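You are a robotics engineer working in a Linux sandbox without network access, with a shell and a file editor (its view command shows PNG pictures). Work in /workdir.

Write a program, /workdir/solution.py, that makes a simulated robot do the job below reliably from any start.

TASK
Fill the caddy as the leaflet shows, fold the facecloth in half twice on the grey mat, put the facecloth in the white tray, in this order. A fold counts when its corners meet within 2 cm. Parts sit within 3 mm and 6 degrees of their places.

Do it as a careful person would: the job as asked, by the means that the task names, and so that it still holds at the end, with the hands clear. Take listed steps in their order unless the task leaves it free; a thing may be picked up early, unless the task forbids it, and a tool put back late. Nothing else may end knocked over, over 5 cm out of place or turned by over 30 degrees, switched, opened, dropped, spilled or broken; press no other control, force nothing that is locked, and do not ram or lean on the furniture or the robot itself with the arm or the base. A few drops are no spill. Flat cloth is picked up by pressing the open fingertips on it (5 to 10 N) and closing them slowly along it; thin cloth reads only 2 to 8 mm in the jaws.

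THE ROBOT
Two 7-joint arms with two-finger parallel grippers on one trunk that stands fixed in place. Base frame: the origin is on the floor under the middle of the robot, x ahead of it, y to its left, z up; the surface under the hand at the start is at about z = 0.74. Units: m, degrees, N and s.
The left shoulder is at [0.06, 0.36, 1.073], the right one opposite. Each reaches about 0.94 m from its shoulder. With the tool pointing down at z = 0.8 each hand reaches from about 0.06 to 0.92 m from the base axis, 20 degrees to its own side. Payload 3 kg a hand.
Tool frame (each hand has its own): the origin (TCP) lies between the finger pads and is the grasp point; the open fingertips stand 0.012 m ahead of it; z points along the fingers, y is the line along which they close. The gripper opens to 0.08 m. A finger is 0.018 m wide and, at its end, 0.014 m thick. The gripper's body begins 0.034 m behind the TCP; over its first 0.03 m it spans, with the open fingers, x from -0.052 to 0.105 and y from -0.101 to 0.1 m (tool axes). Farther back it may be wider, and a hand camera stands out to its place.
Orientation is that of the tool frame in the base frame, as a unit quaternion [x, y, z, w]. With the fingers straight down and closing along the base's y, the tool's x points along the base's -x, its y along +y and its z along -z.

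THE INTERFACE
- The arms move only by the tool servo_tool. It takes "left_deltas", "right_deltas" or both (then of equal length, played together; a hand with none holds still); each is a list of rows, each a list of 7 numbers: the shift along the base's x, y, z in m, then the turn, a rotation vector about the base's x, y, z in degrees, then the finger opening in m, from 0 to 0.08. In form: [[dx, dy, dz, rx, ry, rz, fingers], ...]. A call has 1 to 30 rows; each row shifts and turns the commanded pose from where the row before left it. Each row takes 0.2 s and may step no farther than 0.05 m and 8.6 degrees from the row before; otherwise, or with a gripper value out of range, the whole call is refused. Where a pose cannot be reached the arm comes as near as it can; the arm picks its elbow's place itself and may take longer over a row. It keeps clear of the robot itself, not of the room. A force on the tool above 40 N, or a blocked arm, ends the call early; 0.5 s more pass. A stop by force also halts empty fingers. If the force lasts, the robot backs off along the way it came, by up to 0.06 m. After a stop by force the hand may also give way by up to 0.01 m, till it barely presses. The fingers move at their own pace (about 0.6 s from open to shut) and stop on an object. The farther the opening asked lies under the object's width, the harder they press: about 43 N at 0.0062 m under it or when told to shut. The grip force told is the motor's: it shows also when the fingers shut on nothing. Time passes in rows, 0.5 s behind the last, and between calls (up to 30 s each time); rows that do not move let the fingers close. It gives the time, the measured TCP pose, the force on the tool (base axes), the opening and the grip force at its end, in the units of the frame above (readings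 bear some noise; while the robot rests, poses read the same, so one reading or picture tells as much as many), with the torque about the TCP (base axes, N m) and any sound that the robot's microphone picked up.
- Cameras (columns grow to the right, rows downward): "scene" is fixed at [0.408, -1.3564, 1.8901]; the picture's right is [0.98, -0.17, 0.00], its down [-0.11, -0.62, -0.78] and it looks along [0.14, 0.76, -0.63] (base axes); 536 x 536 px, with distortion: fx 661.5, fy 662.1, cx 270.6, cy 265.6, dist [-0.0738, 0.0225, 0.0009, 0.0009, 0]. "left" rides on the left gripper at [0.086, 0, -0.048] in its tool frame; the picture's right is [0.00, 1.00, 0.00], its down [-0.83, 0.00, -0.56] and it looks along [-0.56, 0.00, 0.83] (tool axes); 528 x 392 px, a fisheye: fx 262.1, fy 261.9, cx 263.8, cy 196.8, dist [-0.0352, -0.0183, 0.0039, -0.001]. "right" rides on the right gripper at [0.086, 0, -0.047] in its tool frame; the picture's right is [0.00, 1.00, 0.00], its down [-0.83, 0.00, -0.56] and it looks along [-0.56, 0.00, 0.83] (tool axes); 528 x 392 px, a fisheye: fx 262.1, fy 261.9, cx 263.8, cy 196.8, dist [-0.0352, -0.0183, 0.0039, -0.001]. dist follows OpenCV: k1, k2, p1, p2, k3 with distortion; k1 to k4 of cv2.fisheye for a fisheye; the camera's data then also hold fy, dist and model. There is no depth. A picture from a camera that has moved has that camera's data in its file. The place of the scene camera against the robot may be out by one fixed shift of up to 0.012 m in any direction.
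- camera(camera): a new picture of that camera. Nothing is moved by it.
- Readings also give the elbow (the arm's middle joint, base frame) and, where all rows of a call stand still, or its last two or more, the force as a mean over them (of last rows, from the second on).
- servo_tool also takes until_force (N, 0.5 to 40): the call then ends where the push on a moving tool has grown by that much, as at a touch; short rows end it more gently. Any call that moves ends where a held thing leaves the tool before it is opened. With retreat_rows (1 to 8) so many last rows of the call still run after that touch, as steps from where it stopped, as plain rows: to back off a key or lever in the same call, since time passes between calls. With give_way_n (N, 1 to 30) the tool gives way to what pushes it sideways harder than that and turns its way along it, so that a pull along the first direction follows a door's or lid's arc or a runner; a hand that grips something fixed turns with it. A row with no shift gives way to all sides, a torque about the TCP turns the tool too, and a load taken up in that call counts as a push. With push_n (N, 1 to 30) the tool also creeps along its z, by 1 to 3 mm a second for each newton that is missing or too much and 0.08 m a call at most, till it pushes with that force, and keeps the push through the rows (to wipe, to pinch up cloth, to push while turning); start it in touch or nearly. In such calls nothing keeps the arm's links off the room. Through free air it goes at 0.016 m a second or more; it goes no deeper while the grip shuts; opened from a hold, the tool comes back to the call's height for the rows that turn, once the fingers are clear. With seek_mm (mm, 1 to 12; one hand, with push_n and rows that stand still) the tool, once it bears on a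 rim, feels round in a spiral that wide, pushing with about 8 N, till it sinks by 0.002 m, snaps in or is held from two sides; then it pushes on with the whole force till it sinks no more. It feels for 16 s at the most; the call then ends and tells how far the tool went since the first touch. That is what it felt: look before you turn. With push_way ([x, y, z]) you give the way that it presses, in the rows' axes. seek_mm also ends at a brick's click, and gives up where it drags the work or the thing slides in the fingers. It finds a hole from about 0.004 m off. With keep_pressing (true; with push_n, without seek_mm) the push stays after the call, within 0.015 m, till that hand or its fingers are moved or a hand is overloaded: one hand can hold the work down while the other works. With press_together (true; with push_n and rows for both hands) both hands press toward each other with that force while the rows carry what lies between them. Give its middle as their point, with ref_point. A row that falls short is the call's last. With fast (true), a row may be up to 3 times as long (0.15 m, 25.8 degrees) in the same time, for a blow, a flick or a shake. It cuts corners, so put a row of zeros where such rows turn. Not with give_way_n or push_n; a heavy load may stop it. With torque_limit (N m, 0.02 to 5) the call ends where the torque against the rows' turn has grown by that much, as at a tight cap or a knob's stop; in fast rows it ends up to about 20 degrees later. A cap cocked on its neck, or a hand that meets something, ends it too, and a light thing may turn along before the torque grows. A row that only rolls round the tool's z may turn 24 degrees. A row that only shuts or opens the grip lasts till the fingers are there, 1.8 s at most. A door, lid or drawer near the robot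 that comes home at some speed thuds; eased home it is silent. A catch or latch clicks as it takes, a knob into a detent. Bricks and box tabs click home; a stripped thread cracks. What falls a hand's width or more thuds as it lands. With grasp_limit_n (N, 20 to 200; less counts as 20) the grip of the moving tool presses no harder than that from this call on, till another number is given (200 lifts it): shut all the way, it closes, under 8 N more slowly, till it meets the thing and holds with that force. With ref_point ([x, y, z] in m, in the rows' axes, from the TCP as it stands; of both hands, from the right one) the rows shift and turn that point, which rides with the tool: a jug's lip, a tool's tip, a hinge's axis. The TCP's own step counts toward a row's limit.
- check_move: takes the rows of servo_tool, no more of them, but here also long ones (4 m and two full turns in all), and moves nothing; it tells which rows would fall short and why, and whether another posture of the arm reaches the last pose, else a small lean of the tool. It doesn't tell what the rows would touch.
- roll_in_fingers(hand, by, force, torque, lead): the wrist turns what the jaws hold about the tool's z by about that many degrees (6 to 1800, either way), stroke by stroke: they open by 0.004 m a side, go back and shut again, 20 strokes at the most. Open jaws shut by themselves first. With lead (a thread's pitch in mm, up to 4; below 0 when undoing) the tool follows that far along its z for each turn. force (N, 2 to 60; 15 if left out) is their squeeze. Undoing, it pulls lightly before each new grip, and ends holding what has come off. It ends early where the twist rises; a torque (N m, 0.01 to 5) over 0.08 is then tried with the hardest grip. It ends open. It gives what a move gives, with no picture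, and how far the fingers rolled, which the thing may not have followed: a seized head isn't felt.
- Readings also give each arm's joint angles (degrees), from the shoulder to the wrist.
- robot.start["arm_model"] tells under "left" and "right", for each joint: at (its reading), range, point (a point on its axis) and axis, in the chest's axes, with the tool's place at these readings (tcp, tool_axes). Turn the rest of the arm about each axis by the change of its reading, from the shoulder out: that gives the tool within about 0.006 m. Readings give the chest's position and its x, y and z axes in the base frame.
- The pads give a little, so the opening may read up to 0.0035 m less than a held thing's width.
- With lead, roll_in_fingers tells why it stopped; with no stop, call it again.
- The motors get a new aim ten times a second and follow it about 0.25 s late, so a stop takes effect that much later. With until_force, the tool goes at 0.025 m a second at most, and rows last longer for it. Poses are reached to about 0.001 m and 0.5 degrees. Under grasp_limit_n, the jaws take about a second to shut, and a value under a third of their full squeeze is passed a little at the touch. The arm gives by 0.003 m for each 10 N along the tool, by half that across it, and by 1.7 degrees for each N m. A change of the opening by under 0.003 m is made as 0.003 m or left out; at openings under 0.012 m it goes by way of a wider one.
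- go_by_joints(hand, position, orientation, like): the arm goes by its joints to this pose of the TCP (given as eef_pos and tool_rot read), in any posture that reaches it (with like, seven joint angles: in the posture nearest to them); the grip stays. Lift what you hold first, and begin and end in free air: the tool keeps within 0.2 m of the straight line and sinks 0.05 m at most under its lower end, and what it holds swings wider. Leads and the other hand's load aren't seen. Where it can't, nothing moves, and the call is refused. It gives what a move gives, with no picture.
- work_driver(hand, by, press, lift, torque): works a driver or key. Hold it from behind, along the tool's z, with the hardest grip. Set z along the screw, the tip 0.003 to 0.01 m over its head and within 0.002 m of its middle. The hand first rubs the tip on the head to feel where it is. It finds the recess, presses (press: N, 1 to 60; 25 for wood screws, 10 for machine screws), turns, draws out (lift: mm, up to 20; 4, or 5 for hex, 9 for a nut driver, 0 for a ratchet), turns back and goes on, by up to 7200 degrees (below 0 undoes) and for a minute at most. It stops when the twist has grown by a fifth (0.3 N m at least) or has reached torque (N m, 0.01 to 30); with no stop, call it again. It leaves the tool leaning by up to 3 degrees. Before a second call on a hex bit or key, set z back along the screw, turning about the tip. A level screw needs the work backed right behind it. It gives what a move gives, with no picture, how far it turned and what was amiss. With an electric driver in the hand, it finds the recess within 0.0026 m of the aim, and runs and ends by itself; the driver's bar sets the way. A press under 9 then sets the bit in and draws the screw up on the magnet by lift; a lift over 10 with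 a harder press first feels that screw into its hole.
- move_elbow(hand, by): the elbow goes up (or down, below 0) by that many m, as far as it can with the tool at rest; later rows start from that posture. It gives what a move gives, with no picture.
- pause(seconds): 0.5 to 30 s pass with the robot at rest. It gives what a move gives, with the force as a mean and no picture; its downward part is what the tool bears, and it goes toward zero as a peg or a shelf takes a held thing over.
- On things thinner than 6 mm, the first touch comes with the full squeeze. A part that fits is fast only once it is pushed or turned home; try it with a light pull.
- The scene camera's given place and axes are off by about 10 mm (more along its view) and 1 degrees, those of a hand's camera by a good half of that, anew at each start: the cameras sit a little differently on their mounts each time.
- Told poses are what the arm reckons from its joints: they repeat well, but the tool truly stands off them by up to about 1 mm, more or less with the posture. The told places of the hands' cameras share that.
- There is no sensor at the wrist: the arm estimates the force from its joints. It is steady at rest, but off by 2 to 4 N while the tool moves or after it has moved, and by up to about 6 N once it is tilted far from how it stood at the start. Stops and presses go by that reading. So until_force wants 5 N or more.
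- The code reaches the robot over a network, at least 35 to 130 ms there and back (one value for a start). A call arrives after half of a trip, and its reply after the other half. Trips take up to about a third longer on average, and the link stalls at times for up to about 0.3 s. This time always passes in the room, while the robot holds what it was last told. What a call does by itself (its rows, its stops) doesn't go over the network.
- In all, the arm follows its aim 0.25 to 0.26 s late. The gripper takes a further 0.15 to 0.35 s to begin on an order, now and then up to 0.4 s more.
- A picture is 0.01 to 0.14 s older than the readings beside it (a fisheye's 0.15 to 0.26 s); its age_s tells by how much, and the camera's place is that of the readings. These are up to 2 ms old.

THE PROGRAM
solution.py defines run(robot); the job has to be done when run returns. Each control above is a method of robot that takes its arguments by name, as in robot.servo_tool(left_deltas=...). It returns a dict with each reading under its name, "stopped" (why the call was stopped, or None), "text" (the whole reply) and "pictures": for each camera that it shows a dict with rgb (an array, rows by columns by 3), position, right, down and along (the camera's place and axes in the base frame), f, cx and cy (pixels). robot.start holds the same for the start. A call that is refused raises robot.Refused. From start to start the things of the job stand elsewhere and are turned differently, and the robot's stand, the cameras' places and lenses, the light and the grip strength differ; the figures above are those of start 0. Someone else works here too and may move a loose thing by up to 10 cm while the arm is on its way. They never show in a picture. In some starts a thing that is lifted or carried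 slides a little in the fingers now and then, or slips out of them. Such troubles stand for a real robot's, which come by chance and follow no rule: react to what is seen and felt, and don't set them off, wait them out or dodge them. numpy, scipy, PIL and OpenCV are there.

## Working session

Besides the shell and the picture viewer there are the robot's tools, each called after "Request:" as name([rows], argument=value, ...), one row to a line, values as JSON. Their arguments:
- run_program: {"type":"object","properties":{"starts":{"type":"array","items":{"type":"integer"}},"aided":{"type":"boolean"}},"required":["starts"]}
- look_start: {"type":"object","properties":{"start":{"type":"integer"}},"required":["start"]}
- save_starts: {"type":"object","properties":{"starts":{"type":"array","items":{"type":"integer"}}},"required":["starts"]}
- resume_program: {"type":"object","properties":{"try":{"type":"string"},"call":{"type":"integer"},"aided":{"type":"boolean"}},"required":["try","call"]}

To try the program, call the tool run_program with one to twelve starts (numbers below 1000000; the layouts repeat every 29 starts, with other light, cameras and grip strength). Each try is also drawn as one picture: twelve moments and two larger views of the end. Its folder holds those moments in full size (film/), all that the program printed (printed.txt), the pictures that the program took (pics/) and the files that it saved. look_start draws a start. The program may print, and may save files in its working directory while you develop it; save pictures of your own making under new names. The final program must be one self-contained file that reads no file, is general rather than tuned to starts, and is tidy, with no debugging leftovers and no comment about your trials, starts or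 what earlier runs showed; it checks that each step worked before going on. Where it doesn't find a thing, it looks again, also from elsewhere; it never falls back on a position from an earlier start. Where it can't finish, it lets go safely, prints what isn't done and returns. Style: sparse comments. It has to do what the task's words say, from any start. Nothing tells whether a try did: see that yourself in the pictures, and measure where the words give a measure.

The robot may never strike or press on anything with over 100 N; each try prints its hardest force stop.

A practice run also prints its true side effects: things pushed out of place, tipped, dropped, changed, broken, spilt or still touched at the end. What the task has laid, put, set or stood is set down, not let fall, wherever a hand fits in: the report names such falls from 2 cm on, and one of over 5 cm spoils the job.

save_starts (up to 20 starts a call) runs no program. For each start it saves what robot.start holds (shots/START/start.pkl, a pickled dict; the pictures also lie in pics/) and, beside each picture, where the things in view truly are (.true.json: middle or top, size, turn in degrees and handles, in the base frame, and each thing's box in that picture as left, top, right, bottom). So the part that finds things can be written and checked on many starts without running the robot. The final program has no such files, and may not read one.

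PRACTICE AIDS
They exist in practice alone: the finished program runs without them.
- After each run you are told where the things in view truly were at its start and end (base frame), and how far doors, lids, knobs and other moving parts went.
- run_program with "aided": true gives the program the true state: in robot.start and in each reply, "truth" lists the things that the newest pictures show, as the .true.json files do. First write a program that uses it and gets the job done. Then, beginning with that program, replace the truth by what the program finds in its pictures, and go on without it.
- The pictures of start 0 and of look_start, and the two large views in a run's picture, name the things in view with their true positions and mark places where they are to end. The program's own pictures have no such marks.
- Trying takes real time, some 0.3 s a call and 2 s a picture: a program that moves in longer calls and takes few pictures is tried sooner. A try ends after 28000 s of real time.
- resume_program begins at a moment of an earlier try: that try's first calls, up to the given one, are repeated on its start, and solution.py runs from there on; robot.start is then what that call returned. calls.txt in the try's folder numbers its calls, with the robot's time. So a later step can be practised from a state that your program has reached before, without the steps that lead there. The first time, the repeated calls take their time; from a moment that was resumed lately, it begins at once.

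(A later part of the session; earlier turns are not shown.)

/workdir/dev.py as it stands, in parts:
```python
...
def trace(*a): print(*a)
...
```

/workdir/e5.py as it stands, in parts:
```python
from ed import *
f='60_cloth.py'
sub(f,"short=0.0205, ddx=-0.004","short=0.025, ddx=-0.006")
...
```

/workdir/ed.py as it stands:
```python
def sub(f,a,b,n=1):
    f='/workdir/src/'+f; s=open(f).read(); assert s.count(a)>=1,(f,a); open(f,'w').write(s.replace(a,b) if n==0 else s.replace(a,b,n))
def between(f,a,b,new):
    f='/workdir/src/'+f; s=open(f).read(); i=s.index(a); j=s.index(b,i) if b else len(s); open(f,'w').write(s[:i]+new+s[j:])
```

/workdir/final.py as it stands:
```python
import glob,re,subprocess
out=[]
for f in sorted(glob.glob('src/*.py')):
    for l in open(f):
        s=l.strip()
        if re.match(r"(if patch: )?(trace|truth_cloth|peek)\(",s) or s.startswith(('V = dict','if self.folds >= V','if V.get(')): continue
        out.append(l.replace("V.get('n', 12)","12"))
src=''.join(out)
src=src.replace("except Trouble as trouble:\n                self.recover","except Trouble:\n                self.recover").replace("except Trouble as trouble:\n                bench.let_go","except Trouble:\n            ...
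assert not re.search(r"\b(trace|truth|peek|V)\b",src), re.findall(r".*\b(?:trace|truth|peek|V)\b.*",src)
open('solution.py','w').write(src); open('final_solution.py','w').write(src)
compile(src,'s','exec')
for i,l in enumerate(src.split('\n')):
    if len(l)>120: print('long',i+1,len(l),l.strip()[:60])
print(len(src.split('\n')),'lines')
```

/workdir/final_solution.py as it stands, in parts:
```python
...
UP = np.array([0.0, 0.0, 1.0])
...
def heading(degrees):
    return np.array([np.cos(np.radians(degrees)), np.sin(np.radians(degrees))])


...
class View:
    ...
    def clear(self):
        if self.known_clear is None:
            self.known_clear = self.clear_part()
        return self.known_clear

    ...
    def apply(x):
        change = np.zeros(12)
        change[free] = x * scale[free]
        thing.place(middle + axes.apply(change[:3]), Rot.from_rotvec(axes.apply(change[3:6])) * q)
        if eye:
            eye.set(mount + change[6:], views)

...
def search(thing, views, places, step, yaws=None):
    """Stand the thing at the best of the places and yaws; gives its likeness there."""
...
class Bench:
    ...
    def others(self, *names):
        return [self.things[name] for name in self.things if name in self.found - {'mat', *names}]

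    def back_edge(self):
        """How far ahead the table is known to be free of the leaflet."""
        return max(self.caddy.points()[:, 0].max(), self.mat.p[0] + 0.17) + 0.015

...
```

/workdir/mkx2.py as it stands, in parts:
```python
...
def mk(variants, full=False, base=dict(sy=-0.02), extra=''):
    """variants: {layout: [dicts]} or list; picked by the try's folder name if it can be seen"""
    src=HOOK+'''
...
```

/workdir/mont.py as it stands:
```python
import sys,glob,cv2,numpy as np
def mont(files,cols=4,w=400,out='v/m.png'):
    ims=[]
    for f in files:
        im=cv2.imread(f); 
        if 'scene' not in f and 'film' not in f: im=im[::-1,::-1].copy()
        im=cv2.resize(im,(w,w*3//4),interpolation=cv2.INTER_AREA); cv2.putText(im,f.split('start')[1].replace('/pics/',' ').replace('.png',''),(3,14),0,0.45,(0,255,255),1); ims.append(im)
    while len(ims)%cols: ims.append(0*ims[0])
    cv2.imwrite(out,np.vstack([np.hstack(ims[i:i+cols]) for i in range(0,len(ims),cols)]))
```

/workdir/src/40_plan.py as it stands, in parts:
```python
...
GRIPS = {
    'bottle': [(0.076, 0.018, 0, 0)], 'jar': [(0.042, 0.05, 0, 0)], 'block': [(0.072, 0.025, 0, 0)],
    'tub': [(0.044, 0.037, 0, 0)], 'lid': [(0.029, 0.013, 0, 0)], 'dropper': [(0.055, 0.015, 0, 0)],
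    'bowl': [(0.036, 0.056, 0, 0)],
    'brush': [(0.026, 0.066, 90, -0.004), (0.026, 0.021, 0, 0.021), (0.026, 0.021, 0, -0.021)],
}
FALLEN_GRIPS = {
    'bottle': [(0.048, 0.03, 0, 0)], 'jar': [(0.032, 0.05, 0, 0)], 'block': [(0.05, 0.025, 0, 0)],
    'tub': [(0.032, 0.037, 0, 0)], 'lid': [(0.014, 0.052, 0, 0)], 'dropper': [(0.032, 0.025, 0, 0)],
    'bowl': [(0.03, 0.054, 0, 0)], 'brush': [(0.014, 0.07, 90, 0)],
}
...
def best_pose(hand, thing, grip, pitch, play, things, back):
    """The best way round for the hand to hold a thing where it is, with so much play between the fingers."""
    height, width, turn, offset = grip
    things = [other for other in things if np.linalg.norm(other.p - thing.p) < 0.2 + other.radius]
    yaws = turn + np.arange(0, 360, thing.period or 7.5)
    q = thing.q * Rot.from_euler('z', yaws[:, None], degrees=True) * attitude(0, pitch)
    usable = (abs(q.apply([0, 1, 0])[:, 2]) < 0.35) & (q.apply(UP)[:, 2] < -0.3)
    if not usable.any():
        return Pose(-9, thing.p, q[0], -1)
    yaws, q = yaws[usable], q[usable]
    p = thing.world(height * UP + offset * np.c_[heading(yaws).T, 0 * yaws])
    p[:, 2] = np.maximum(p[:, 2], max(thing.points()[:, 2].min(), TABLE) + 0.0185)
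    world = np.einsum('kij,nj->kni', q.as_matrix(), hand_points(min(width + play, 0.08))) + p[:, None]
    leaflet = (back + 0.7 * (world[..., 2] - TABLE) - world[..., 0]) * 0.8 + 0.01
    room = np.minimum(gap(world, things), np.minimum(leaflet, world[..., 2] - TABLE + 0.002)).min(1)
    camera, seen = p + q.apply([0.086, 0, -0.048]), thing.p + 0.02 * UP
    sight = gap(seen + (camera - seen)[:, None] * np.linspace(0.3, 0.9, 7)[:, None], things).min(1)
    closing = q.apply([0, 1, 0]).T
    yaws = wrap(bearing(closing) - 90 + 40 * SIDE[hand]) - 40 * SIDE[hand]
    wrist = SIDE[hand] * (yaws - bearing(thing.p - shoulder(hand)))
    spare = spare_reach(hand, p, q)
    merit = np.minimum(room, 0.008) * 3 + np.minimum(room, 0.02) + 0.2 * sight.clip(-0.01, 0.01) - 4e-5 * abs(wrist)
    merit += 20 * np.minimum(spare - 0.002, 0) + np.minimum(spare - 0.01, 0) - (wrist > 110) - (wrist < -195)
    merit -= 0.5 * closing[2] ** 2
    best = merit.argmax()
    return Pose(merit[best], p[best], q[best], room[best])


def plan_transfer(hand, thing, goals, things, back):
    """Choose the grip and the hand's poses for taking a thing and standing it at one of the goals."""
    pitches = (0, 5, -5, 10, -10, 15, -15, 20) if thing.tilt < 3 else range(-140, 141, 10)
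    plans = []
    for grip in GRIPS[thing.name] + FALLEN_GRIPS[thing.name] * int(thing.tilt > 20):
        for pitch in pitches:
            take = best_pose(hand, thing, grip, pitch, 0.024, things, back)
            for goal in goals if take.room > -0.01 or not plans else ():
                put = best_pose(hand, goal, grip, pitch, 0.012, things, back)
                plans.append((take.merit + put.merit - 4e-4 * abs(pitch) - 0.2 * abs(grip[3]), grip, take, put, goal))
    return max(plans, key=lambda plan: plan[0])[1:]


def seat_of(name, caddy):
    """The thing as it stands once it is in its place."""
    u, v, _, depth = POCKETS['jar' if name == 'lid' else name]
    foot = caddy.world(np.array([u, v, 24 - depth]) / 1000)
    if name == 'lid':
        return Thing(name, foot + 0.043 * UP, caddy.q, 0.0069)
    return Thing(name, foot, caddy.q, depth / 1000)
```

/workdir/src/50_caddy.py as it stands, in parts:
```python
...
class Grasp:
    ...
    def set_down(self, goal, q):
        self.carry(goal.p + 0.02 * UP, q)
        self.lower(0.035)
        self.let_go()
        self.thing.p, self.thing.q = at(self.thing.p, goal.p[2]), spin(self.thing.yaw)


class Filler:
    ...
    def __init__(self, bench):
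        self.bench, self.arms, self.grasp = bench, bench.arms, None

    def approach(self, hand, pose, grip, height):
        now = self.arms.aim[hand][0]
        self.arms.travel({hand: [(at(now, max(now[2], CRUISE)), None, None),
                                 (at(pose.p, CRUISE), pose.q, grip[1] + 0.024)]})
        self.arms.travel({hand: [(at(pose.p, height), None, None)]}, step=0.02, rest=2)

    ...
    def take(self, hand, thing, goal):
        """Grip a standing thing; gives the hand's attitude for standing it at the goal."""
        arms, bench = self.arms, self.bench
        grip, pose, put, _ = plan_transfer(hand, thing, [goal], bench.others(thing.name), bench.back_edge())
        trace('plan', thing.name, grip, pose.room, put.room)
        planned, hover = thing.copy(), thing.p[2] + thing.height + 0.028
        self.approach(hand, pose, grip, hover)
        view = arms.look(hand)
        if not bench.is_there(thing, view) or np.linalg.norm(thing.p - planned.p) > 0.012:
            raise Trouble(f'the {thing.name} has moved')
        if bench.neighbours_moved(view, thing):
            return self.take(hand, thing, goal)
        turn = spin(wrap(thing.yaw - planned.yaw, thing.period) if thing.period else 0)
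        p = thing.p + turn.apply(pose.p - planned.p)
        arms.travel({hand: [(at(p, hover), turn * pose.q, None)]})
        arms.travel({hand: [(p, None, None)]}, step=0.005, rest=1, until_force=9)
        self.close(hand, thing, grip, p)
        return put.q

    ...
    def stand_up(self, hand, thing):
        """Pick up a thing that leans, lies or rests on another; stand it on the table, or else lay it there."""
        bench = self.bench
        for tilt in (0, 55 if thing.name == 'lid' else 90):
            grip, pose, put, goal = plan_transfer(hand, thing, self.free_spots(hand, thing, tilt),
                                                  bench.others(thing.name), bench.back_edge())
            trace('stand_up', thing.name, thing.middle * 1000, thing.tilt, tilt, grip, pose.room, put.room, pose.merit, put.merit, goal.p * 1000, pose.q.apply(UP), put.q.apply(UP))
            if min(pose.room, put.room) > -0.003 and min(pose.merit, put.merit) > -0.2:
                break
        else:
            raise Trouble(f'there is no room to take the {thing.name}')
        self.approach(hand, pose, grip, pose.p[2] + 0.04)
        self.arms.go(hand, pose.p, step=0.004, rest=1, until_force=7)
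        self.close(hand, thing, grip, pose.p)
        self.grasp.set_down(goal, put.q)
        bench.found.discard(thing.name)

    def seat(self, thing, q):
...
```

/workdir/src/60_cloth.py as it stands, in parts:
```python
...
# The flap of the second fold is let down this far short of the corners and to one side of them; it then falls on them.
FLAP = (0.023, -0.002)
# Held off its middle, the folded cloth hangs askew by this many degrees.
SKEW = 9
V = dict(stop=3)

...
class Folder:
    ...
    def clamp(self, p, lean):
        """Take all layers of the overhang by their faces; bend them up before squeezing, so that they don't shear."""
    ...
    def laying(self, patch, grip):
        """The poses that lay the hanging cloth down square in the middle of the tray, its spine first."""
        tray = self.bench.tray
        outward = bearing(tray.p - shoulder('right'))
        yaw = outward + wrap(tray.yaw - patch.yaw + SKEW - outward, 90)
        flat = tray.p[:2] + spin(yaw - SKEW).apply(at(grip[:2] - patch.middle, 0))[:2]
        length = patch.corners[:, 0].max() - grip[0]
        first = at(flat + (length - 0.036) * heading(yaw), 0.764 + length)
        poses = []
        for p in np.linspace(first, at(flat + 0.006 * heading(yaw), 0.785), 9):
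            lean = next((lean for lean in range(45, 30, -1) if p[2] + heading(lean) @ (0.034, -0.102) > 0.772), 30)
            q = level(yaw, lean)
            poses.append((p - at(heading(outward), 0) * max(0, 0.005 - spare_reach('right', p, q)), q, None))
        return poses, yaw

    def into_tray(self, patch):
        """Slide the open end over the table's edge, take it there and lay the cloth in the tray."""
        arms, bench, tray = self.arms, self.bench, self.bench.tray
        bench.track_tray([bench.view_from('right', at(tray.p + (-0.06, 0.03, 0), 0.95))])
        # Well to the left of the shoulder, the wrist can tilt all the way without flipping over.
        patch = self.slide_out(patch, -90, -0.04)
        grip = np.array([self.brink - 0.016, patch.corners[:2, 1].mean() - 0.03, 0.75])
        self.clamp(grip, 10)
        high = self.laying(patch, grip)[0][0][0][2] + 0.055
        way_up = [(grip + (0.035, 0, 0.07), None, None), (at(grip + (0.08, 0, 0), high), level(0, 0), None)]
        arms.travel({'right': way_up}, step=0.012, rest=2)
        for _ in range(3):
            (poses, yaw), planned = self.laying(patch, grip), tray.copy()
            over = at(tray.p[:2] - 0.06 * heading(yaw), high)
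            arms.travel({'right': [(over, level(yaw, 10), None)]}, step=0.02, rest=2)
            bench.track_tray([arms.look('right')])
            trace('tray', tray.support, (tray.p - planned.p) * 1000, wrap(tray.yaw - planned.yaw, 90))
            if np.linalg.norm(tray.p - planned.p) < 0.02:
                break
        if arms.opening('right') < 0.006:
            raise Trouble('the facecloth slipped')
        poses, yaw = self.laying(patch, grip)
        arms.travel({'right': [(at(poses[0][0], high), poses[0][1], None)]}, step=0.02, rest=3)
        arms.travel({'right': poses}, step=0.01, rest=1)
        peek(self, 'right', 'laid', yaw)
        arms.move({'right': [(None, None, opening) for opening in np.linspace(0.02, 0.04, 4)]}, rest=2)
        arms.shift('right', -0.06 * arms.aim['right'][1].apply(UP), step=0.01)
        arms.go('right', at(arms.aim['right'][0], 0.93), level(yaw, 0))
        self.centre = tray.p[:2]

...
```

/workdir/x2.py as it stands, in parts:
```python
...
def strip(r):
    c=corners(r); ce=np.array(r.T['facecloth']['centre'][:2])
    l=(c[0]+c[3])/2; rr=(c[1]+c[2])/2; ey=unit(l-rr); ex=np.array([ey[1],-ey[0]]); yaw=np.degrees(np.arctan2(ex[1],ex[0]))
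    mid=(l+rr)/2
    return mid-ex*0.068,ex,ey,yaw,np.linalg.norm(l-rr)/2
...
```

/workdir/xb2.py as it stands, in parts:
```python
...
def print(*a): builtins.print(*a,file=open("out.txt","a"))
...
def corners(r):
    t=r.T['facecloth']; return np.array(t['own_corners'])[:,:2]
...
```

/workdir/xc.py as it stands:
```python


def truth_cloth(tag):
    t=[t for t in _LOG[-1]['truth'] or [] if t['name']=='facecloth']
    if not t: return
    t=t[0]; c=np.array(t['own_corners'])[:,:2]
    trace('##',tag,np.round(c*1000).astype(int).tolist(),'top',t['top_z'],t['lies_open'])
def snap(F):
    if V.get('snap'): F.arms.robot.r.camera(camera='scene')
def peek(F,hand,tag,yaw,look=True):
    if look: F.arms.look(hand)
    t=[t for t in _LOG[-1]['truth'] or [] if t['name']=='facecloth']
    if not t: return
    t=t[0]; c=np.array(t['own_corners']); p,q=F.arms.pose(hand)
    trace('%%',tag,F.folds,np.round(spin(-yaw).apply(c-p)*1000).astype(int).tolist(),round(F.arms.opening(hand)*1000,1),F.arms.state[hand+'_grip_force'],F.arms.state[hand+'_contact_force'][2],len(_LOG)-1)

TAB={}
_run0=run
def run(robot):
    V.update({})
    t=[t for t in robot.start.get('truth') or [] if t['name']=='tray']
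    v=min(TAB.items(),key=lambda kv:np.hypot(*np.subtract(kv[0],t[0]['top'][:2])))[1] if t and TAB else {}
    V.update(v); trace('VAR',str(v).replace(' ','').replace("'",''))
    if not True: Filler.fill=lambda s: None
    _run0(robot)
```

View /workdir/v/m.png

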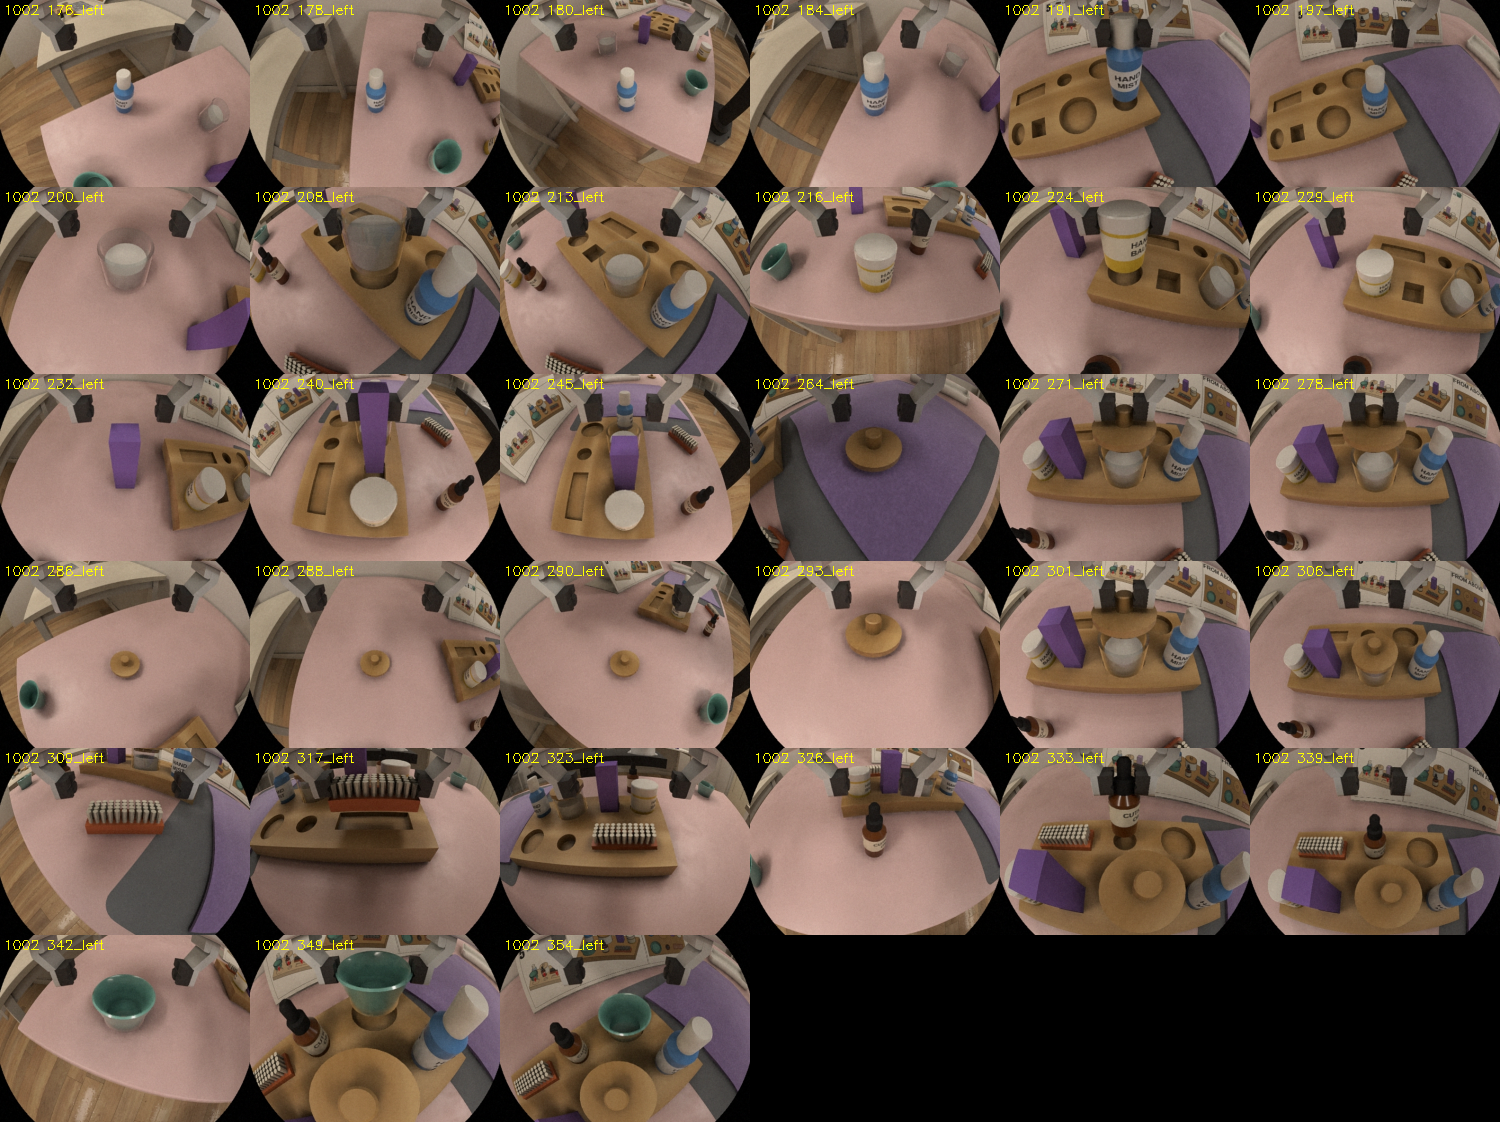

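```bash
cd /workdir; python3 - <<'E'
import glob
from mont import mont
b=sorted(glob.glob('runs/093_start1002/pics/*left.png'))
b=[x for x in b if 16<=int(x.split('/')[-1][:3])<=130]
mont(b,6,250)
E
```

```text
(no output)
```

View /workdir/v/m.png

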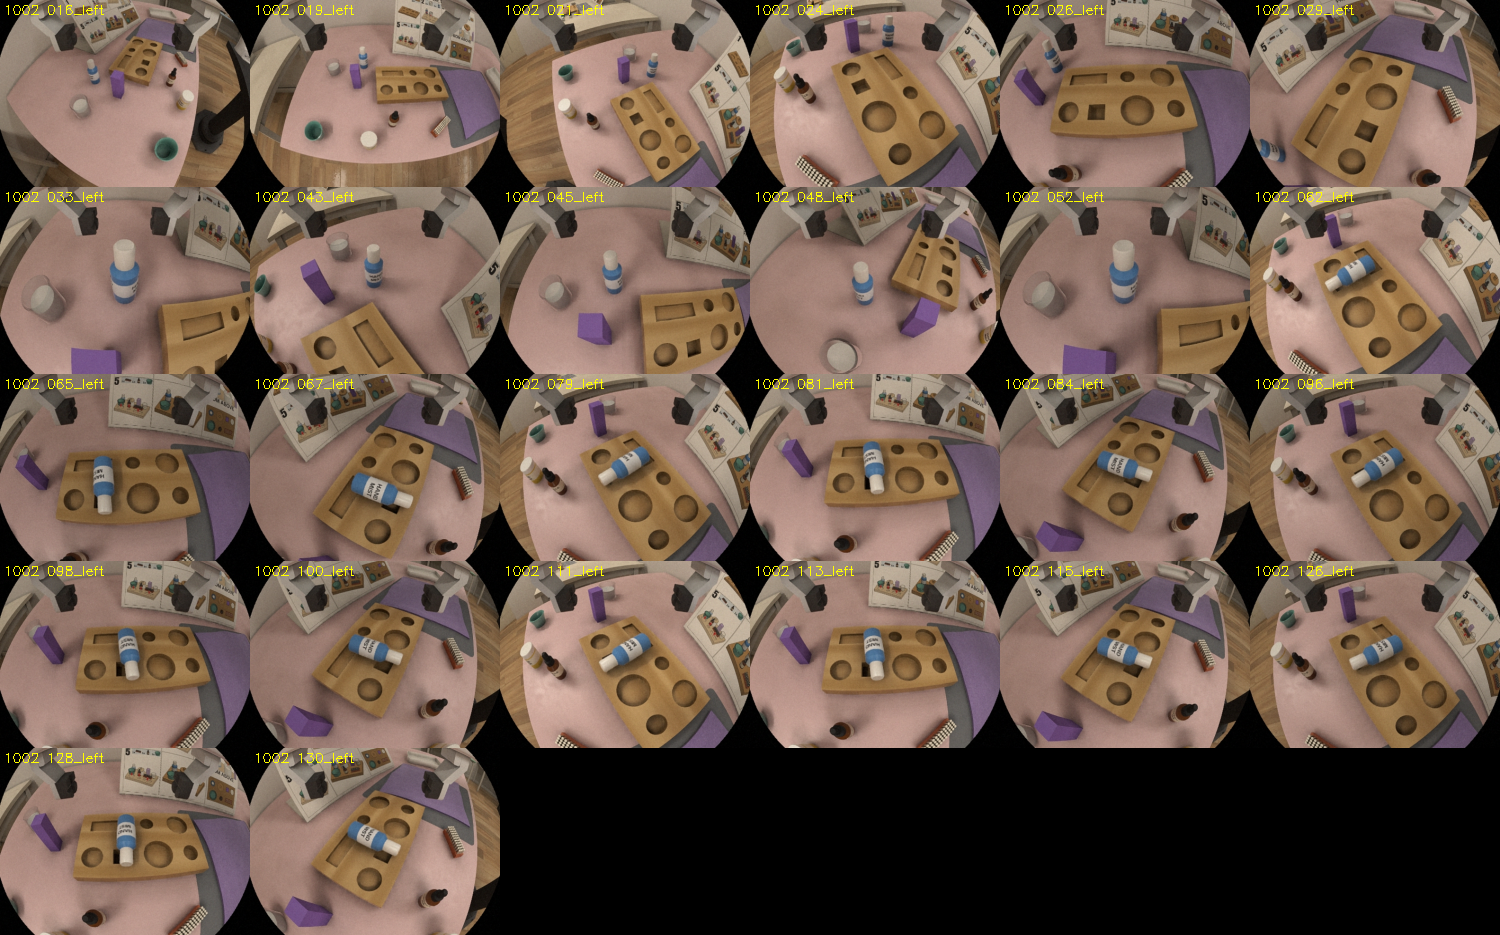

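```bash
cd /workdir; cp final_solution.py good_093.py; python3 - <<'E'
from ed import *
sub('60_cloth.py',"V = dict(stop=3)","V = dict(stop=3, pl=10, l1=45, l2=30, cy=0.03)")
sub('60_cloth.py',"self.clamp(grip, 10)","self.clamp(grip, V['pl'])")
sub('60_cloth.py',"range(45, 30, -1) if p[2] + heading(lean) @ (0.034, -0.102) > 0.772), 30)","range(V['l1'], V['l2'], -1) if p[2] + heading(lean) @ (0.034, -0.102) > 0.772), V['l2'])")
sub('60_cloth.py',"patch.corners[:2, 1].mean() - 0.03, 0.75]","patch.corners[:2, 1].mean() - V['cy'], 0.75]")
s=open('final.py').read()
s=s.replace("src=''.join(out)","src=''.join(out)\nV=eval(re.search(r'^V = (.*)',open('src/60_cloth.py').read(),re.M).group(1))\nsrc=re.sub(r\"V\\['(\\w+)'\\]\",lambda m:repr(V[m.group(1)]),src)")
open('final.py','w').write(s)
from mkx2 import mk
mk({},full=True,base=dict(stop=0))
E
grep -n "stop" xc.py | head -3
```

```text
20:    V.update({'stop': 0})
```

Request:
run_program(starts=[1002], aided=true)

```text
start 1002: the program ran to its end; ended at 482 s after 242 calls; force stops 0; side effects: none; picture: runs/094_start1002/film.png
truly, at the start (base frame, m): manicure caddy middle [0.752, 0.221, 0.752], turned 92.0 degrees; hand mist bottle middle [0.841, 0.385, 0.783], turned 78.0 degrees; cotton pad jar middle [0.812, 0.491, 0.765], turned -120.0 degrees; buffer block middle [0.749, 0.4, 0.782], turned 4.0 degrees; hand balm tub middle [0.564, 0.354, 0.766], turned 49.0 degrees; finger bowl middle [0.578, 0.503, 0.757], turned -29.0 degrees; cuticle oil dropper middle [0.62, 0.294, 0.775], turned -128.0 degrees; scrubbing brush middle [0.598, 0.151, 0.752], turned 126.0 degrees; wooden jar lid middle [0.593, -0.416, 0.753], turned -78.0 degrees; facecloth middle [0.707, -0.082, 0.743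], its own corners [[0.543, 0.056, 0.743], [0.579, -0.243, 0.743], [0.861, -0.215, 0.743], [0.826, 0.083, 0.744]], 100% lying open; grey mat top [0.695, -0.06, 0.74], turned -90.0 degrees; tray top [0.788, -0.383, 0.744], turned -72.0 degrees
truly, at the end (base frame, m): manicure caddy middle [0.752, 0.221, 0.752], turned 92.0 degrees; hand mist bottle middle [0.724, 0.134, 0.794], turned 154.0 degrees; cotton pad jar middle [0.723, 0.198, 0.777], turned -82.0 degrees; buffer block middle [0.719, 0.26, 0.79], turned -88.0 degrees; hand balm tub middle [0.716, 0.308, 0.778], turned 70.0 degrees; finger bowl middle [0.79, 0.147, 0.772], turned -76.0 degrees; cuticle oil dropper middle [0.789, 0.213, 0.787], turned -125.0 degrees; scrubbing brush middle [0.784, 0.285, 0.77], turned -87.0 degrees; wooden jar lid middle [0.723, 0.198, 0.808], turned -10.0 degrees; facecloth middle [0.707, -0.082, 0.743], its own corners [[0.545, 0.056, 0.743], [0.579, -0.243, 0.743], [0.861, -0.215, 0.743], [0.826, 0.083, 0.744]], 100% lying open; grey mat top [0.695, -0.06, 0.74], turned -90.0 degrees; tray top [0.788, -0.383, 0.744], turned -72.0 degrees; white tray middle [0.788, -0.383, 0.755], turned -72.0 degrees
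```

```bash
cd /workdir; grep -v "  pic" runs/094_start1002/out.txt | sed -n 1,60p | cut -c1-260
```

```text
0.0 VAR {}
38.8 plan bottle (0.076, 0.018, 0, 0) 0.034 0.053
50.3 there bottle 0.935 0.935 [ 0.2 -0.5  0. ]
57.4 carry bottle 792.0
61.2   call 31 carry l [0.7226, 0.1344, 0.8666] F[0.8, -0.4, 1.0] op0.0 g16.1 stopped in row 15 (left hand): the held thing left the tool;
61.2 TROUBLE the bottle slipped out
72.7 find bottle 0.0 0.0 0.781 [728.6  57.3 758.9] 85.833
72.7 stand_up bottle [728.6  57.3 758.9] 85.833 0 (0.076, 0.018, 0, 0) 0.008 0.046 0.029 0.043 [565.7 -30.  745. ] [ 0.   0.3 -1. ] [ 0.2  0.9 -0.3]
93.8 carry bottle 765.25
99.1 short left [68.  23.2 -1.2] 87.83 None [27.7, 79.1, 15.1, 22.4, -9.6, 111.9, 10.5]
99.1 TROUBLE the arm fell short
100.5 carry bottle 809.127
101.7 short left [-9.  22.1  0.3] 34.842 None [28.0, 72.4, 11.6, 27.8, -6.1, 112.8, 10.6]
106.6 short left [ 0.4  0.6 50.7] 0.157 stopped in row 22 (left hand): the force on the tool changed by as much as was asked; the commanded pose now lies on the row's line, as far along as the tool got [28.5, 78.9, 10.0, 26.7, -5.4, 107.4, 9.8]
118.6 find bottle 0.0 0.0 0.939 [624.8   6.  759.1] 90.942
118.6 stand_up bottle [624.8   6.  759.1] 90.942 0 (0.076, 0.018, 0, 0) 0.006 0.025 0.018 0.046 [685.7 610.  740. ] [ 0.7 -0.2 -0.6] [ 0.6  0.2 -0.8]
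140.1 carry bottle 796.11
167.0 plan bottle (0.076, 0.018, 0, 0) 0.066 0.053
172.6 there bottle 0.97 0.976 [-0.2 -0.2  0. ]
179.5 carry bottle 832.0
186.8 measure bottle 0.917 [-0.6  0.2  0. ]
191.9 down bottle 0 [ 0.1 -0.5 -1. ] 43.82
195.6 seen bottle 0.979 0.75 0.652 0.115
195.6 plan jar (0.042, 0.05, 0, 0) 0.031 0.017
202.5 there jar 0.914 0.9 [ 0.1 -0.1  0. ]
209.5 carry jar 852.0
216.0 measure jar 0.835 [0.2 0.3 0. ]
221.0 down jar 0 [ 0.4  0.3 -0.2] 43.36
224.8 seen jar 0.918 0.699 1.552 0.931
224.8 plan tub (0.044, 0.037, 0, 0) 0.034 0.021
229.8 there tub 0.91 0.9 [-0.2  0.2  0. ]
236.5 carry tub 822.0
241.1 measure tub 0.856 [0.3 0.1 0. ]
246.2 down tub 0 [-0.  -0.3  0. ] 21.818
250.4 seen tub 0.839 0.615 0.316 0.226
250.4 plan block (0.072, 0.025, 0, 0) 0.034 0.023
253.7 there block 0.993 0.993 [-0.   0.2  0. ]
260.7 carry block 822.0
266.4 measure block 0.512 [-0.   0.5  0. ]
271.8 down block 0 [ 0.2 -0.6  0. ] -0.217
275.8 seen block 0.957 0.775 1.004 0.421
279.6 plan lid (0.029, 0.013, 0, 0) 0.019 0.024
283.4 there lid 0.967 0.962 [-0.9 -1.2  0. ]
289.9 carry lid 765.061
306.4 plan lid (0.029, 0.013, 0, 0) 0.024 0.01
312.4 there lid 0.95 0.94 [ 1.1 -0.4  0. ]
318.7 carry lid 859.9
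323.8 measure lid 0.905 [0.3 0.  0. ]
328.3 down lid 0 [ 0.4 -0.4 -0.4] -22.201
332.4 seen lid 0.915 0.657 0.366 0.19
332.4 plan brush (0.026, 0.066, 90, -0.004) 0.015 0.008
337.0 there brush 1.0 1.0 [-0.8 -0.1  0. ]
343.4 carry brush 852.0
353.5 measure brush 0.784 [-0.3 -0.   0. ]
358.2 down brush 0 [ 0.2  0.1 -0.1] 0.045
361.9 seen brush 1.0 0.903 1.077 0.586
361.9 plan dropper (0.055, 0.015, 0, 0) 0.036 0.017
370.1 there dropper 0.899 0.899 [-0.6  0.1  0. ]
377.2 carry dropper 852.0
382.8 measure dropper 0.701 [-1.3 -0.1  0. ]
```

```bash
cd /workdir; awk '$1>=22 && $1<=100 {printf "%s:%s:%s ", $1,$2,substr($4,1,3)}' runs/093_start1002/calls.txt; echo; grep -v "  pic" runs/094_start1002/out.txt | sed -n 61,80p | cut -c1-200
```

```text
22:39.2:ser 23:39.2:cam 24:49.5:ser 25:50.8:ser 26:50.9:cam 27:52.0:ser 28:54.4:ser 29:56.7:ser 30:58.1:ser 31:59.4:ser 32:61.3:ser 33:64.3:ser 34:64.4:cam 35:67.3:ser 36:67.3:cam 37:70.2:ser 38:70.3:cam 39:74.0:ser 40:75.4:ser 41:75.5:cam 42:76.5:ser 43:78.9:ser 44:80.9:ser 45:82.2:ser 46:85.0:ser 47:87.0:ser 48:90.2:ser 49:90.2:cam 50:93.1:ser 51:93.2:cam 52:96.1:ser 53:96.1:cam 54:109.2:ser 55:111.0:ser 56:112.7:ser 57:114.8:ser 58:116.2:ser 59:118.2:ser 60:124.7:ser 61:127.5:ser 62:127.6:cam 63:130.5:ser 64:130.6:cam 65:133.5:ser 66:133.6:cam 67:146.9:ser 68:148.7:ser 69:150.8:ser 70:152.8:ser 71:154.2:ser 72:156.2:ser 73:162.7:ser 74:165.7:ser 75:165.8:cam 76:168.7:ser 77:168.8:cam 78:171.7:ser 79:171.8:cam 80:185.1:ser 81:186.9:ser 82:189.0:ser 83:191.2:ser 84:192.5:ser 85:194.7:ser 86:201.3:ser 87:204.2:ser 88:204.3:cam 89:207.2:ser 90:207.3:cam 91:210.3:ser 92:210.4:cam 93:223.8:ser 94:225.6:ser 95:227.9:ser 96:229.9:ser 97:231.3:ser 98:233.4:ser 99:240.0:ser 100:243.0:ser 
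386.8 down dropper 0 [-0.1 -0.6 12.8] 5.339
390.3 down dropper 1 [ 0.2  0.3 12.9] 5.339
394.7 down dropper 2 [-0.3 -0.1  2.1] 5.339
394.7 TROUBLE the dropper does not go into its place
396.1 carry dropper 809.104
416.6 plan dropper (0.055, 0.015, 0, 0) 0.045 0.017
422.2 there dropper 0.923 0.915 [-0.3 -0.1  0. ]
429.3 carry dropper 802.0
434.3 measure dropper 0.87 [-0.5 -0.   0. ]
439.6 down dropper 0 [-0.  -0.3  0.2] -7.552
443.8 seen dropper 0.967 0.631 0.164 0.269
443.8 plan bowl (0.036, 0.056, 0, 0) 0.025 0.014
449.3 there bowl 0.865 0.86 [-1.1  0.2  0. ]
456.0 carry bowl 852.0
463.1 measure bowl 0.69 [ 0. -0.  0.]
467.8 down bowl 0 [-0.1 -0.7  0.1] -39.197
472.0 seen bowl 0.872 0.872 0.539 0.712
479.0 outline 0 [[546.6, 54.9], [579.7, -242.1], [861.0, -217.0], [829.2, 83.1]] [283.2 300.3] 5.816
479.0 ## 0 [[545, 56], [579, -243], [861, -215], [826, 83]] top 0.745 1.0
```

Request:
resume_program(try="093_start1002", call=47, aided=true)

```text
start 1002: the program ran to its end; ended at 775 s after 306 calls; force stops 0; side effects: none; picture: runs/095_start1002/film.png
truly, at the start (base frame, m): manicure caddy middle [0.752, 0.221, 0.752], turned 92.0 degrees; hand mist bottle middle [0.841, 0.385, 0.783], turned 78.0 degrees; cotton pad jar middle [0.812, 0.491, 0.765], turned -120.0 degrees; buffer block middle [0.749, 0.4, 0.782], turned 4.0 degrees; hand balm tub middle [0.564, 0.354, 0.766], turned 49.0 degrees; finger bowl middle [0.578, 0.503, 0.757], turned -29.0 degrees; cuticle oil dropper middle [0.62, 0.294, 0.775], turned -128.0 degrees; scrubbing brush middle [0.598, 0.151, 0.752], turned 126.0 degrees; wooden jar lid middle [0.593, -0.416, 0.753], turned -78.0 degrees; facecloth middle [0.707, -0.082, 0.743], its own corners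 [[0.543, 0.056, 0.743], [0.579, -0.243, 0.743], [0.861, -0.215, 0.743], [0.826, 0.083, 0.744]], 100% lying open; grey mat top [0.695, -0.06, 0.74], turned -90.0 degrees; tray top [0.788, -0.383, 0.744], turned -72.0 degrees
truly, at the end (base frame, m): manicure caddy middle [0.752, 0.221, 0.752], turned 92.0 degrees; hand mist bottle middle [0.725, 0.135, 0.794], turned 147.0 degrees; cotton pad jar middle [0.723, 0.198, 0.777], turned -170.0 degrees; buffer block middle [0.718, 0.26, 0.79], turned -88.0 degrees; hand balm tub middle [0.717, 0.308, 0.778], turned 64.0 degrees; finger bowl middle [0.79, 0.148, 0.772], turned -80.0 degrees; cuticle oil dropper middle [0.789, 0.213, 0.787], turned -120.0 degrees; scrubbing brush middle [0.784, 0.285, 0.77], turned -88.0 degrees; wooden jar lid middle [0.723, 0.199, 0.808], turned -13.0 degrees; facecloth middle [0.707, -0.082, 0.743], its own corners [[0.543, 0.056, 0.743], [0.579, -0.243, 0.743], [0.861, -0.215, 0.743], [0.826, 0.083, 0.744]], 100% lying open; grey mat top [0.695, -0.06, 0.74], turned -90.0 degrees; tray top [0.788, -0.383, 0.744], turned -72.0 degrees; white tray middle [0.788, -0.383, 0.755], turned -72.0 degrees
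```

```bash
cd /workdir; grep -v "  pic" runs/095_start1002/out.txt | sed -n 1,48p | cut -c1-230
```

```text
0.0 VAR {}
144.1 find bottle 0.0 0.509 0.986 [737.1 257.8 777.7] 90.334
144.1 stand_up bottle [737.1 257.8 777.7] 90.334 0 (0.076, 0.018, 0, 0) 0.003 0.049 0.008 0.046 [685.5 610.  740. ] [ 0.9  0.1 -0.3] [ 0.3  0.1 -0.9]
164.8 TROUBLE the bottle was missed
182.5 find bottle 0.0 0.318 0.947 [736.9 257.4 777.9] 90.084
182.5 stand_up bottle [736.9 257.4 777.9] 90.084 0 (0.076, 0.018, 0, 0) 0.003 0.049 0.005 0.046 [685.5 610.  740. ] [ 0.9  0.1 -0.3] [ 0.3  0.1 -0.9]
202.9 TROUBLE the bottle was missed
220.5 find bottle 0.0 0.414 0.92 [738.1 246.4 778.1] 90.304
220.5 stand_up bottle [738.1 246.4 778.1] 90.304 0 (0.076, 0.018, 0, 0) 0.001 0.049 0.001 0.046 [685.5 610.  740. ] [ 0.9  0.1 -0.3] [ 0.3  0.1 -0.9]
237.7 short left [ 0.   0.2 21.1] 0.361 stopped in row 7 (left hand): the force on the tool changed by as much as was asked; the commanded pose now lies on the row's line, as far along as the tool got [-15.1, 42.1, 27.1, 119.3, -1
241.3 TROUBLE the bottle was missed
259.1 find bottle 0.0 0.406 0.928 [738.2 246.3 778.1] 90.306
259.1 stand_up bottle [738.2 246.3 778.1] 90.306 0 (0.076, 0.018, 0, 0) 0.002 0.049 0.004 0.046 [685.5 610.  740. ] [ 0.9  0.1 -0.3] [ 0.3  0.1 -0.9]
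276.6 short left [-0.5  0.3 20.1] 0.335 stopped in row 7 (left hand): the force on the tool changed by as much as was asked; the commanded pose now lies on the row's line, as far along as the tool got [-19.0, 43.7, 30.9, 119.6, -1
279.9 TROUBLE the bottle was missed
297.7 find bottle 0.0 0.399 0.928 [738.1 246.1 778.3] 90.249
297.7 stand_up bottle [738.1 246.1 778.3] 90.249 0 (0.076, 0.018, 0, 0) 0.003 0.049 0.006 0.046 [685.5 610.  740. ] [ 0.9  0.1 -0.3] [ 0.3  0.1 -0.9]
318.8 TROUBLE the bottle was missed
336.6 find bottle 0.0 0.399 0.971 [737.9 246.3 778.8] 90.144
336.6 stand_up bottle [737.9 246.3 778.8] 90.144 0 (0.076, 0.018, 0, 0) 0.003 0.049 0.008 0.046 [685.5 610.  740. ] [ 0.9  0.1 -0.3] [ 0.3  0.1 -0.9]
357.7 TROUBLE the bottle was missed
375.4 find bottle 0.0 0.36 0.958 [738.3 246.4 778.5] 90.176
375.4 stand_up bottle [738.3 246.4 778.5] 90.176 0 (0.076, 0.018, 0, 0) 0.002 0.049 -0.0 0.046 [685.5 610.  740. ] [ 0.9  0.  -0.3] [ 0.3  0.1 -0.9]
396.6 TROUBLE the bottle was missed
414.5 find bottle 0.0 0.383 0.937 [743.6 246.5 778.4] 90.008
414.5 stand_up bottle [743.6 246.5 778.4] 90.008 0 (0.048, 0.03, 0, 0) 0.001 0.021 -0.003 0.046 [685.5 610.  740. ] [ 0.9 -0.  -0.5] [ 0.5  0.2 -0.9]
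435.8 carry bottle 837.428
462.9 plan bottle (0.076, 0.018, 0, 0) 0.066 0.053
468.6 there bottle 0.97 0.958 [-0.4 -0.2  0. ]
475.4 carry bottle 832.0
482.7 measure bottle 0.889 [-0.4  0.1  0. ]
487.8 down bottle 0 [ 0.4  0.2 -0.8] 42.076
492.0 seen bottle 0.973 0.698 0.804 0.311
492.0 plan jar (0.042, 0.05, 0, 0) 0.031 0.017
497.6 there jar 0.914 0.919 [ 0.2 -0.4  0. ]
504.4 carry jar 852.0
506.2   call 160 carry l [0.8113, 0.4923, 0.8896] F[1.1, -0.3, -0.6] op0.0 g17.1 stopped in row 5 (left hand): the held thing left the tool; 
506.2 short left [ 89.1 294.7  -4.1] 35.631 stopped in row 5 (left hand): the held thing left the tool; the commanded pose is now the measured one [-15.5, 56.2, 9.6, 57.9, -8.1, 71.2, 5.0]
506.2 TROUBLE the jar slipped out
517.0 plan jar (0.042, 0.05, 0, 0) 0.032 0.013
522.6 there jar 0.943 0.952 [-0.4  0.1  0. ]
529.4 carry jar 852.0
536.0 measure jar 0.921 [-0.  0.  0.]
541.1 down jar 0 [-0.1 -0.1 -0.3] 32.852
545.1 seen jar 0.847 0.665 0.954 0.132
545.1 plan tub (0.044, 0.037, 0, 0) 0.028 0.021
550.3 there tub 0.874 0.882 [0.1 0.1 0. ]
557.0 carry tub 822.0
```

```bash
cd /workdir; python3 - <<'E'
import glob,re,collections
C=collections.Counter()
for f in sorted(glob.glob('runs/0*/out.txt')):
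    L=[l for l in open(f) if '  pic' not in l]
    for i,l in enumerate(L):
        if ' stand_up ' in l and l.count('[')>=4:
            v=[[float(x) for x in m.split()] for m in re.findall(r'\[([^\]]*)\]',l)]
            w=l.split(); nxt=[]
            for m in L[i+1:]:
                if re.search(r' (stand_up|find|plan) ',m): break
                if 'TROUBLE' in m: nxt.append(m.split('TROUBLE')[1].strip()[-14:])
            if i+1<len(L) and ' stand_up ' in L[i+1]: continue
            C[(w[2],max(v[-2][2],v[-1][2]),nxt[0] if nxt else 'ok')]+=1
for k in sorted(C): print(k,C[k])
E
```

```text
('block', -0.9, 'ock was missed') 1
('block', -0.9, 'ok') 2
('block', -0.6, 'ok') 1
('bottle', -0.6, 'ake the bottle') 6
('bottle', -0.6, 'ok') 1
('bottle', -0.5, 'ok') 1
('bottle', -0.3, 'arm fell short') 1
('bottle', -0.3, 'tle was missed') 7
('brush', -1.0, 'ok') 1
('brush', -0.9, 'arm fell short') 1
('brush', -0.9, 'ok') 6
('brush', -0.9, 'sh slipped out') 1
('brush', -0.9, 'ush was missed') 1
('brush', -0.0, 'take the brush') 1
('lid', -1.0, 'lid was missed') 2
('lid', -0.7, 'o take the lid') 1
('lid', -0.6, 'o take the lid') 3
('lid', -0.4, 'o take the lid') 1
('lid', 0.4, 'o take the lid') 1
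```

```bash
cd /workdir; python3 - <<'E'
from ed import *
sub('40_plan.py',"(q.apply(UP)[:, 2] < -0.3)","(q.apply(UP)[:, 2] < -0.42)")
sub('40_plan.py',"    merit -= 0.5 * closing[2] ** 2\n","    merit -= 0.5 * closing[2] ** 2 + 0.1 * (1 + q.apply(UP)[:, 2]) ** 2\n")
between('40_plan.py',"def plan_transfer","def seat_of",'''def plan_transfer(hand, thing, goals, things, back, failed=()):
    """Choose the grip and the hand's poses for taking a thing and standing it at one of the goals."""
    pitches = (0, 5, -5, 10, -10, 15, -15, 20) if thing.tilt < 3 else range(-140, 141, 10)
    plans = []
    for grip in GRIPS[thing.name] + FALLEN_GRIPS[thing.name] * int(thing.tilt > 20):
        for pitch in pitches:
            take = best_pose(hand, thing, grip, pitch, 0.024, things, back)
            repeats = sum(np.linalg.norm(take.p - pose.p) < 0.015 and (take.q * pose.q.inv()).magnitude() < 0.25
                          for pose in failed)
            merit = take.merit - 4e-4 * abs(pitch) - 0.2 * abs(grip[3]) - 0.03 * repeats
            for goal in goals if take.room > -0.01 or not plans else ():
                put = best_pose(hand, goal, grip, pitch, 0.012, things, back)
                plans.append((merit + put.merit, grip, take, put, goal))
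    return max(plans, key=lambda plan: plan[0])[1:]


''')
sub('50_caddy.py',"        self.bench, self.arms, self.grasp = bench, bench.arms, None\n","        self.bench, self.arms, self.grasp = bench, bench.arms, None\n        self.failed = []  # poses from which a thing could not be stood up\n")
sub('50_caddy.py',"                                                  bench.others(thing.name), bench.back_edge())\n            trace('stand_up'","                                                  bench.others(thing.name), bench.back_edge(), self.failed)\n            trace('stand_up'")
sub('50_caddy.py',"        self.approach(hand, pose, grip, pose.p[2] + 0.04)\n","        self.failed.append(pose)\n        self.approach(hand, pose, grip, pose.p[2] + 0.04)\n")
sub('50_caddy.py',"        self.grasp.set_down(goal, put.q)\n","        self.grasp.set_down(goal, put.q)\n        self.failed.clear()\n")
sub('60_cloth.py',"FLAP = (0.023, -0.002)","FLAP = (0.023, -0.003)")
from mkx2 import mk
S=[322,324,326,328,335,338,343,344]
mk({s:dict(pl=(0,-10)[i%2]) for i,s in enumerate(S)},base=dict(snap=0,quit=1,n=6))
print([s%29 for s in S])
E
cat dev.py | head -40
```

```text
[3, 5, 7, 9, 16, 19, 24, 25]
import glob,pickle,sys,time,json
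exec(''.join(open(f).read() for f in sorted(glob.glob('/workdir/src/*.py'))))
from mont import mont
from tab import truth as truth0
NAMES={'bottle':'hand mist bottle','jar':'cotton pad jar','block':'buffer block','tub':'hand balm tub','bowl':'finger bowl','dropper':'cuticle oil dropper','brush':'scrubbing brush','lid':'wooden jar lid','caddy':'manicure caddy','mat':'grey mat','tray':'tray'}
def mkview(l,eye):
    h=l['cam']; st=l['st']
    v=View(l['pic'],eye,(np.array(st[h+'_eef_pos']),Rot.from_quat(st[h+'_tool_rot'])),st[h+'_opening']); v.tag=l['tag']; return v
def truths(d,L):
    T=truth0(int(d.split('start')[1])%29)
    for l in L:
        for t in l.get('truth') or []: T.setdefault(t['name'],t)
    return T
def tthing(T,n):
    t=T[NAMES[n]]; c=t.get('centre',t.get('top')); return Thing(n,at(c,t['foot_top_z'][0] if 'foot_top_z' in t else TABLE),spin(t['yaw']+(90 if n=='mat' else 0)))
def draw(v,things,others=(),S=3,reach=3,box=None,pad=15):
    im=cv2.resize(v.rgb[...,::-1].astype(np.uint8),None,fx=S,fy=S,interpolation=cv2.INTER_CUBIC)
    hid=cv2.resize(v.clear,None,fx=S,fy=S,interpolation=cv2.INTER_NEAREST)==0; im[hid,0]=im[hid,0]//2+100
    sc=v.paint([*things,*others]); A=[]
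    for t in things:
        for pc in t.pieces:
            _,uv,n=v.contour(t,pc); A.append(uv)
            for u in uv: cv2.circle(im,tuple(np.round((u+.5)*S-.5).astype(int).tolist()),0,(0,0,255),-1)
        loc,uv,n,k=v.edges(t,sc,reach)
        for u in uv: cv2.circle(im,tuple(np.round((u+.5)*S-.5).astype(int).tolist()),1,(0,255,0),-1)
    if box is None:
        A=np.vstack(A); box=[*(A.min(0)-pad).clip(0),*(A.max(0)+pad)]
    b=(np.array(box)*S).astype(int); im=im[b[1]:b[3],b[0]:b[2]]
    return cv2.rotate(np.ascontiguousarray(im),cv2.ROTATE_180)
np.set_printoptions(precision=2,suppress=True,linewidth=200)
def trace(*a): print(*a)
def load(d):
    L=[]
    with open(d+'/log.pkl','rb') as f:
        while True:
            try: L.append(pickle.load(f))
            except EOFError: break
    return L
def lview(L,i):
    l=L[i]; eye=Eye(); eye.error,eye.table=L[-1]['eye'][l['cam']]; return mkview(l,eye)
```

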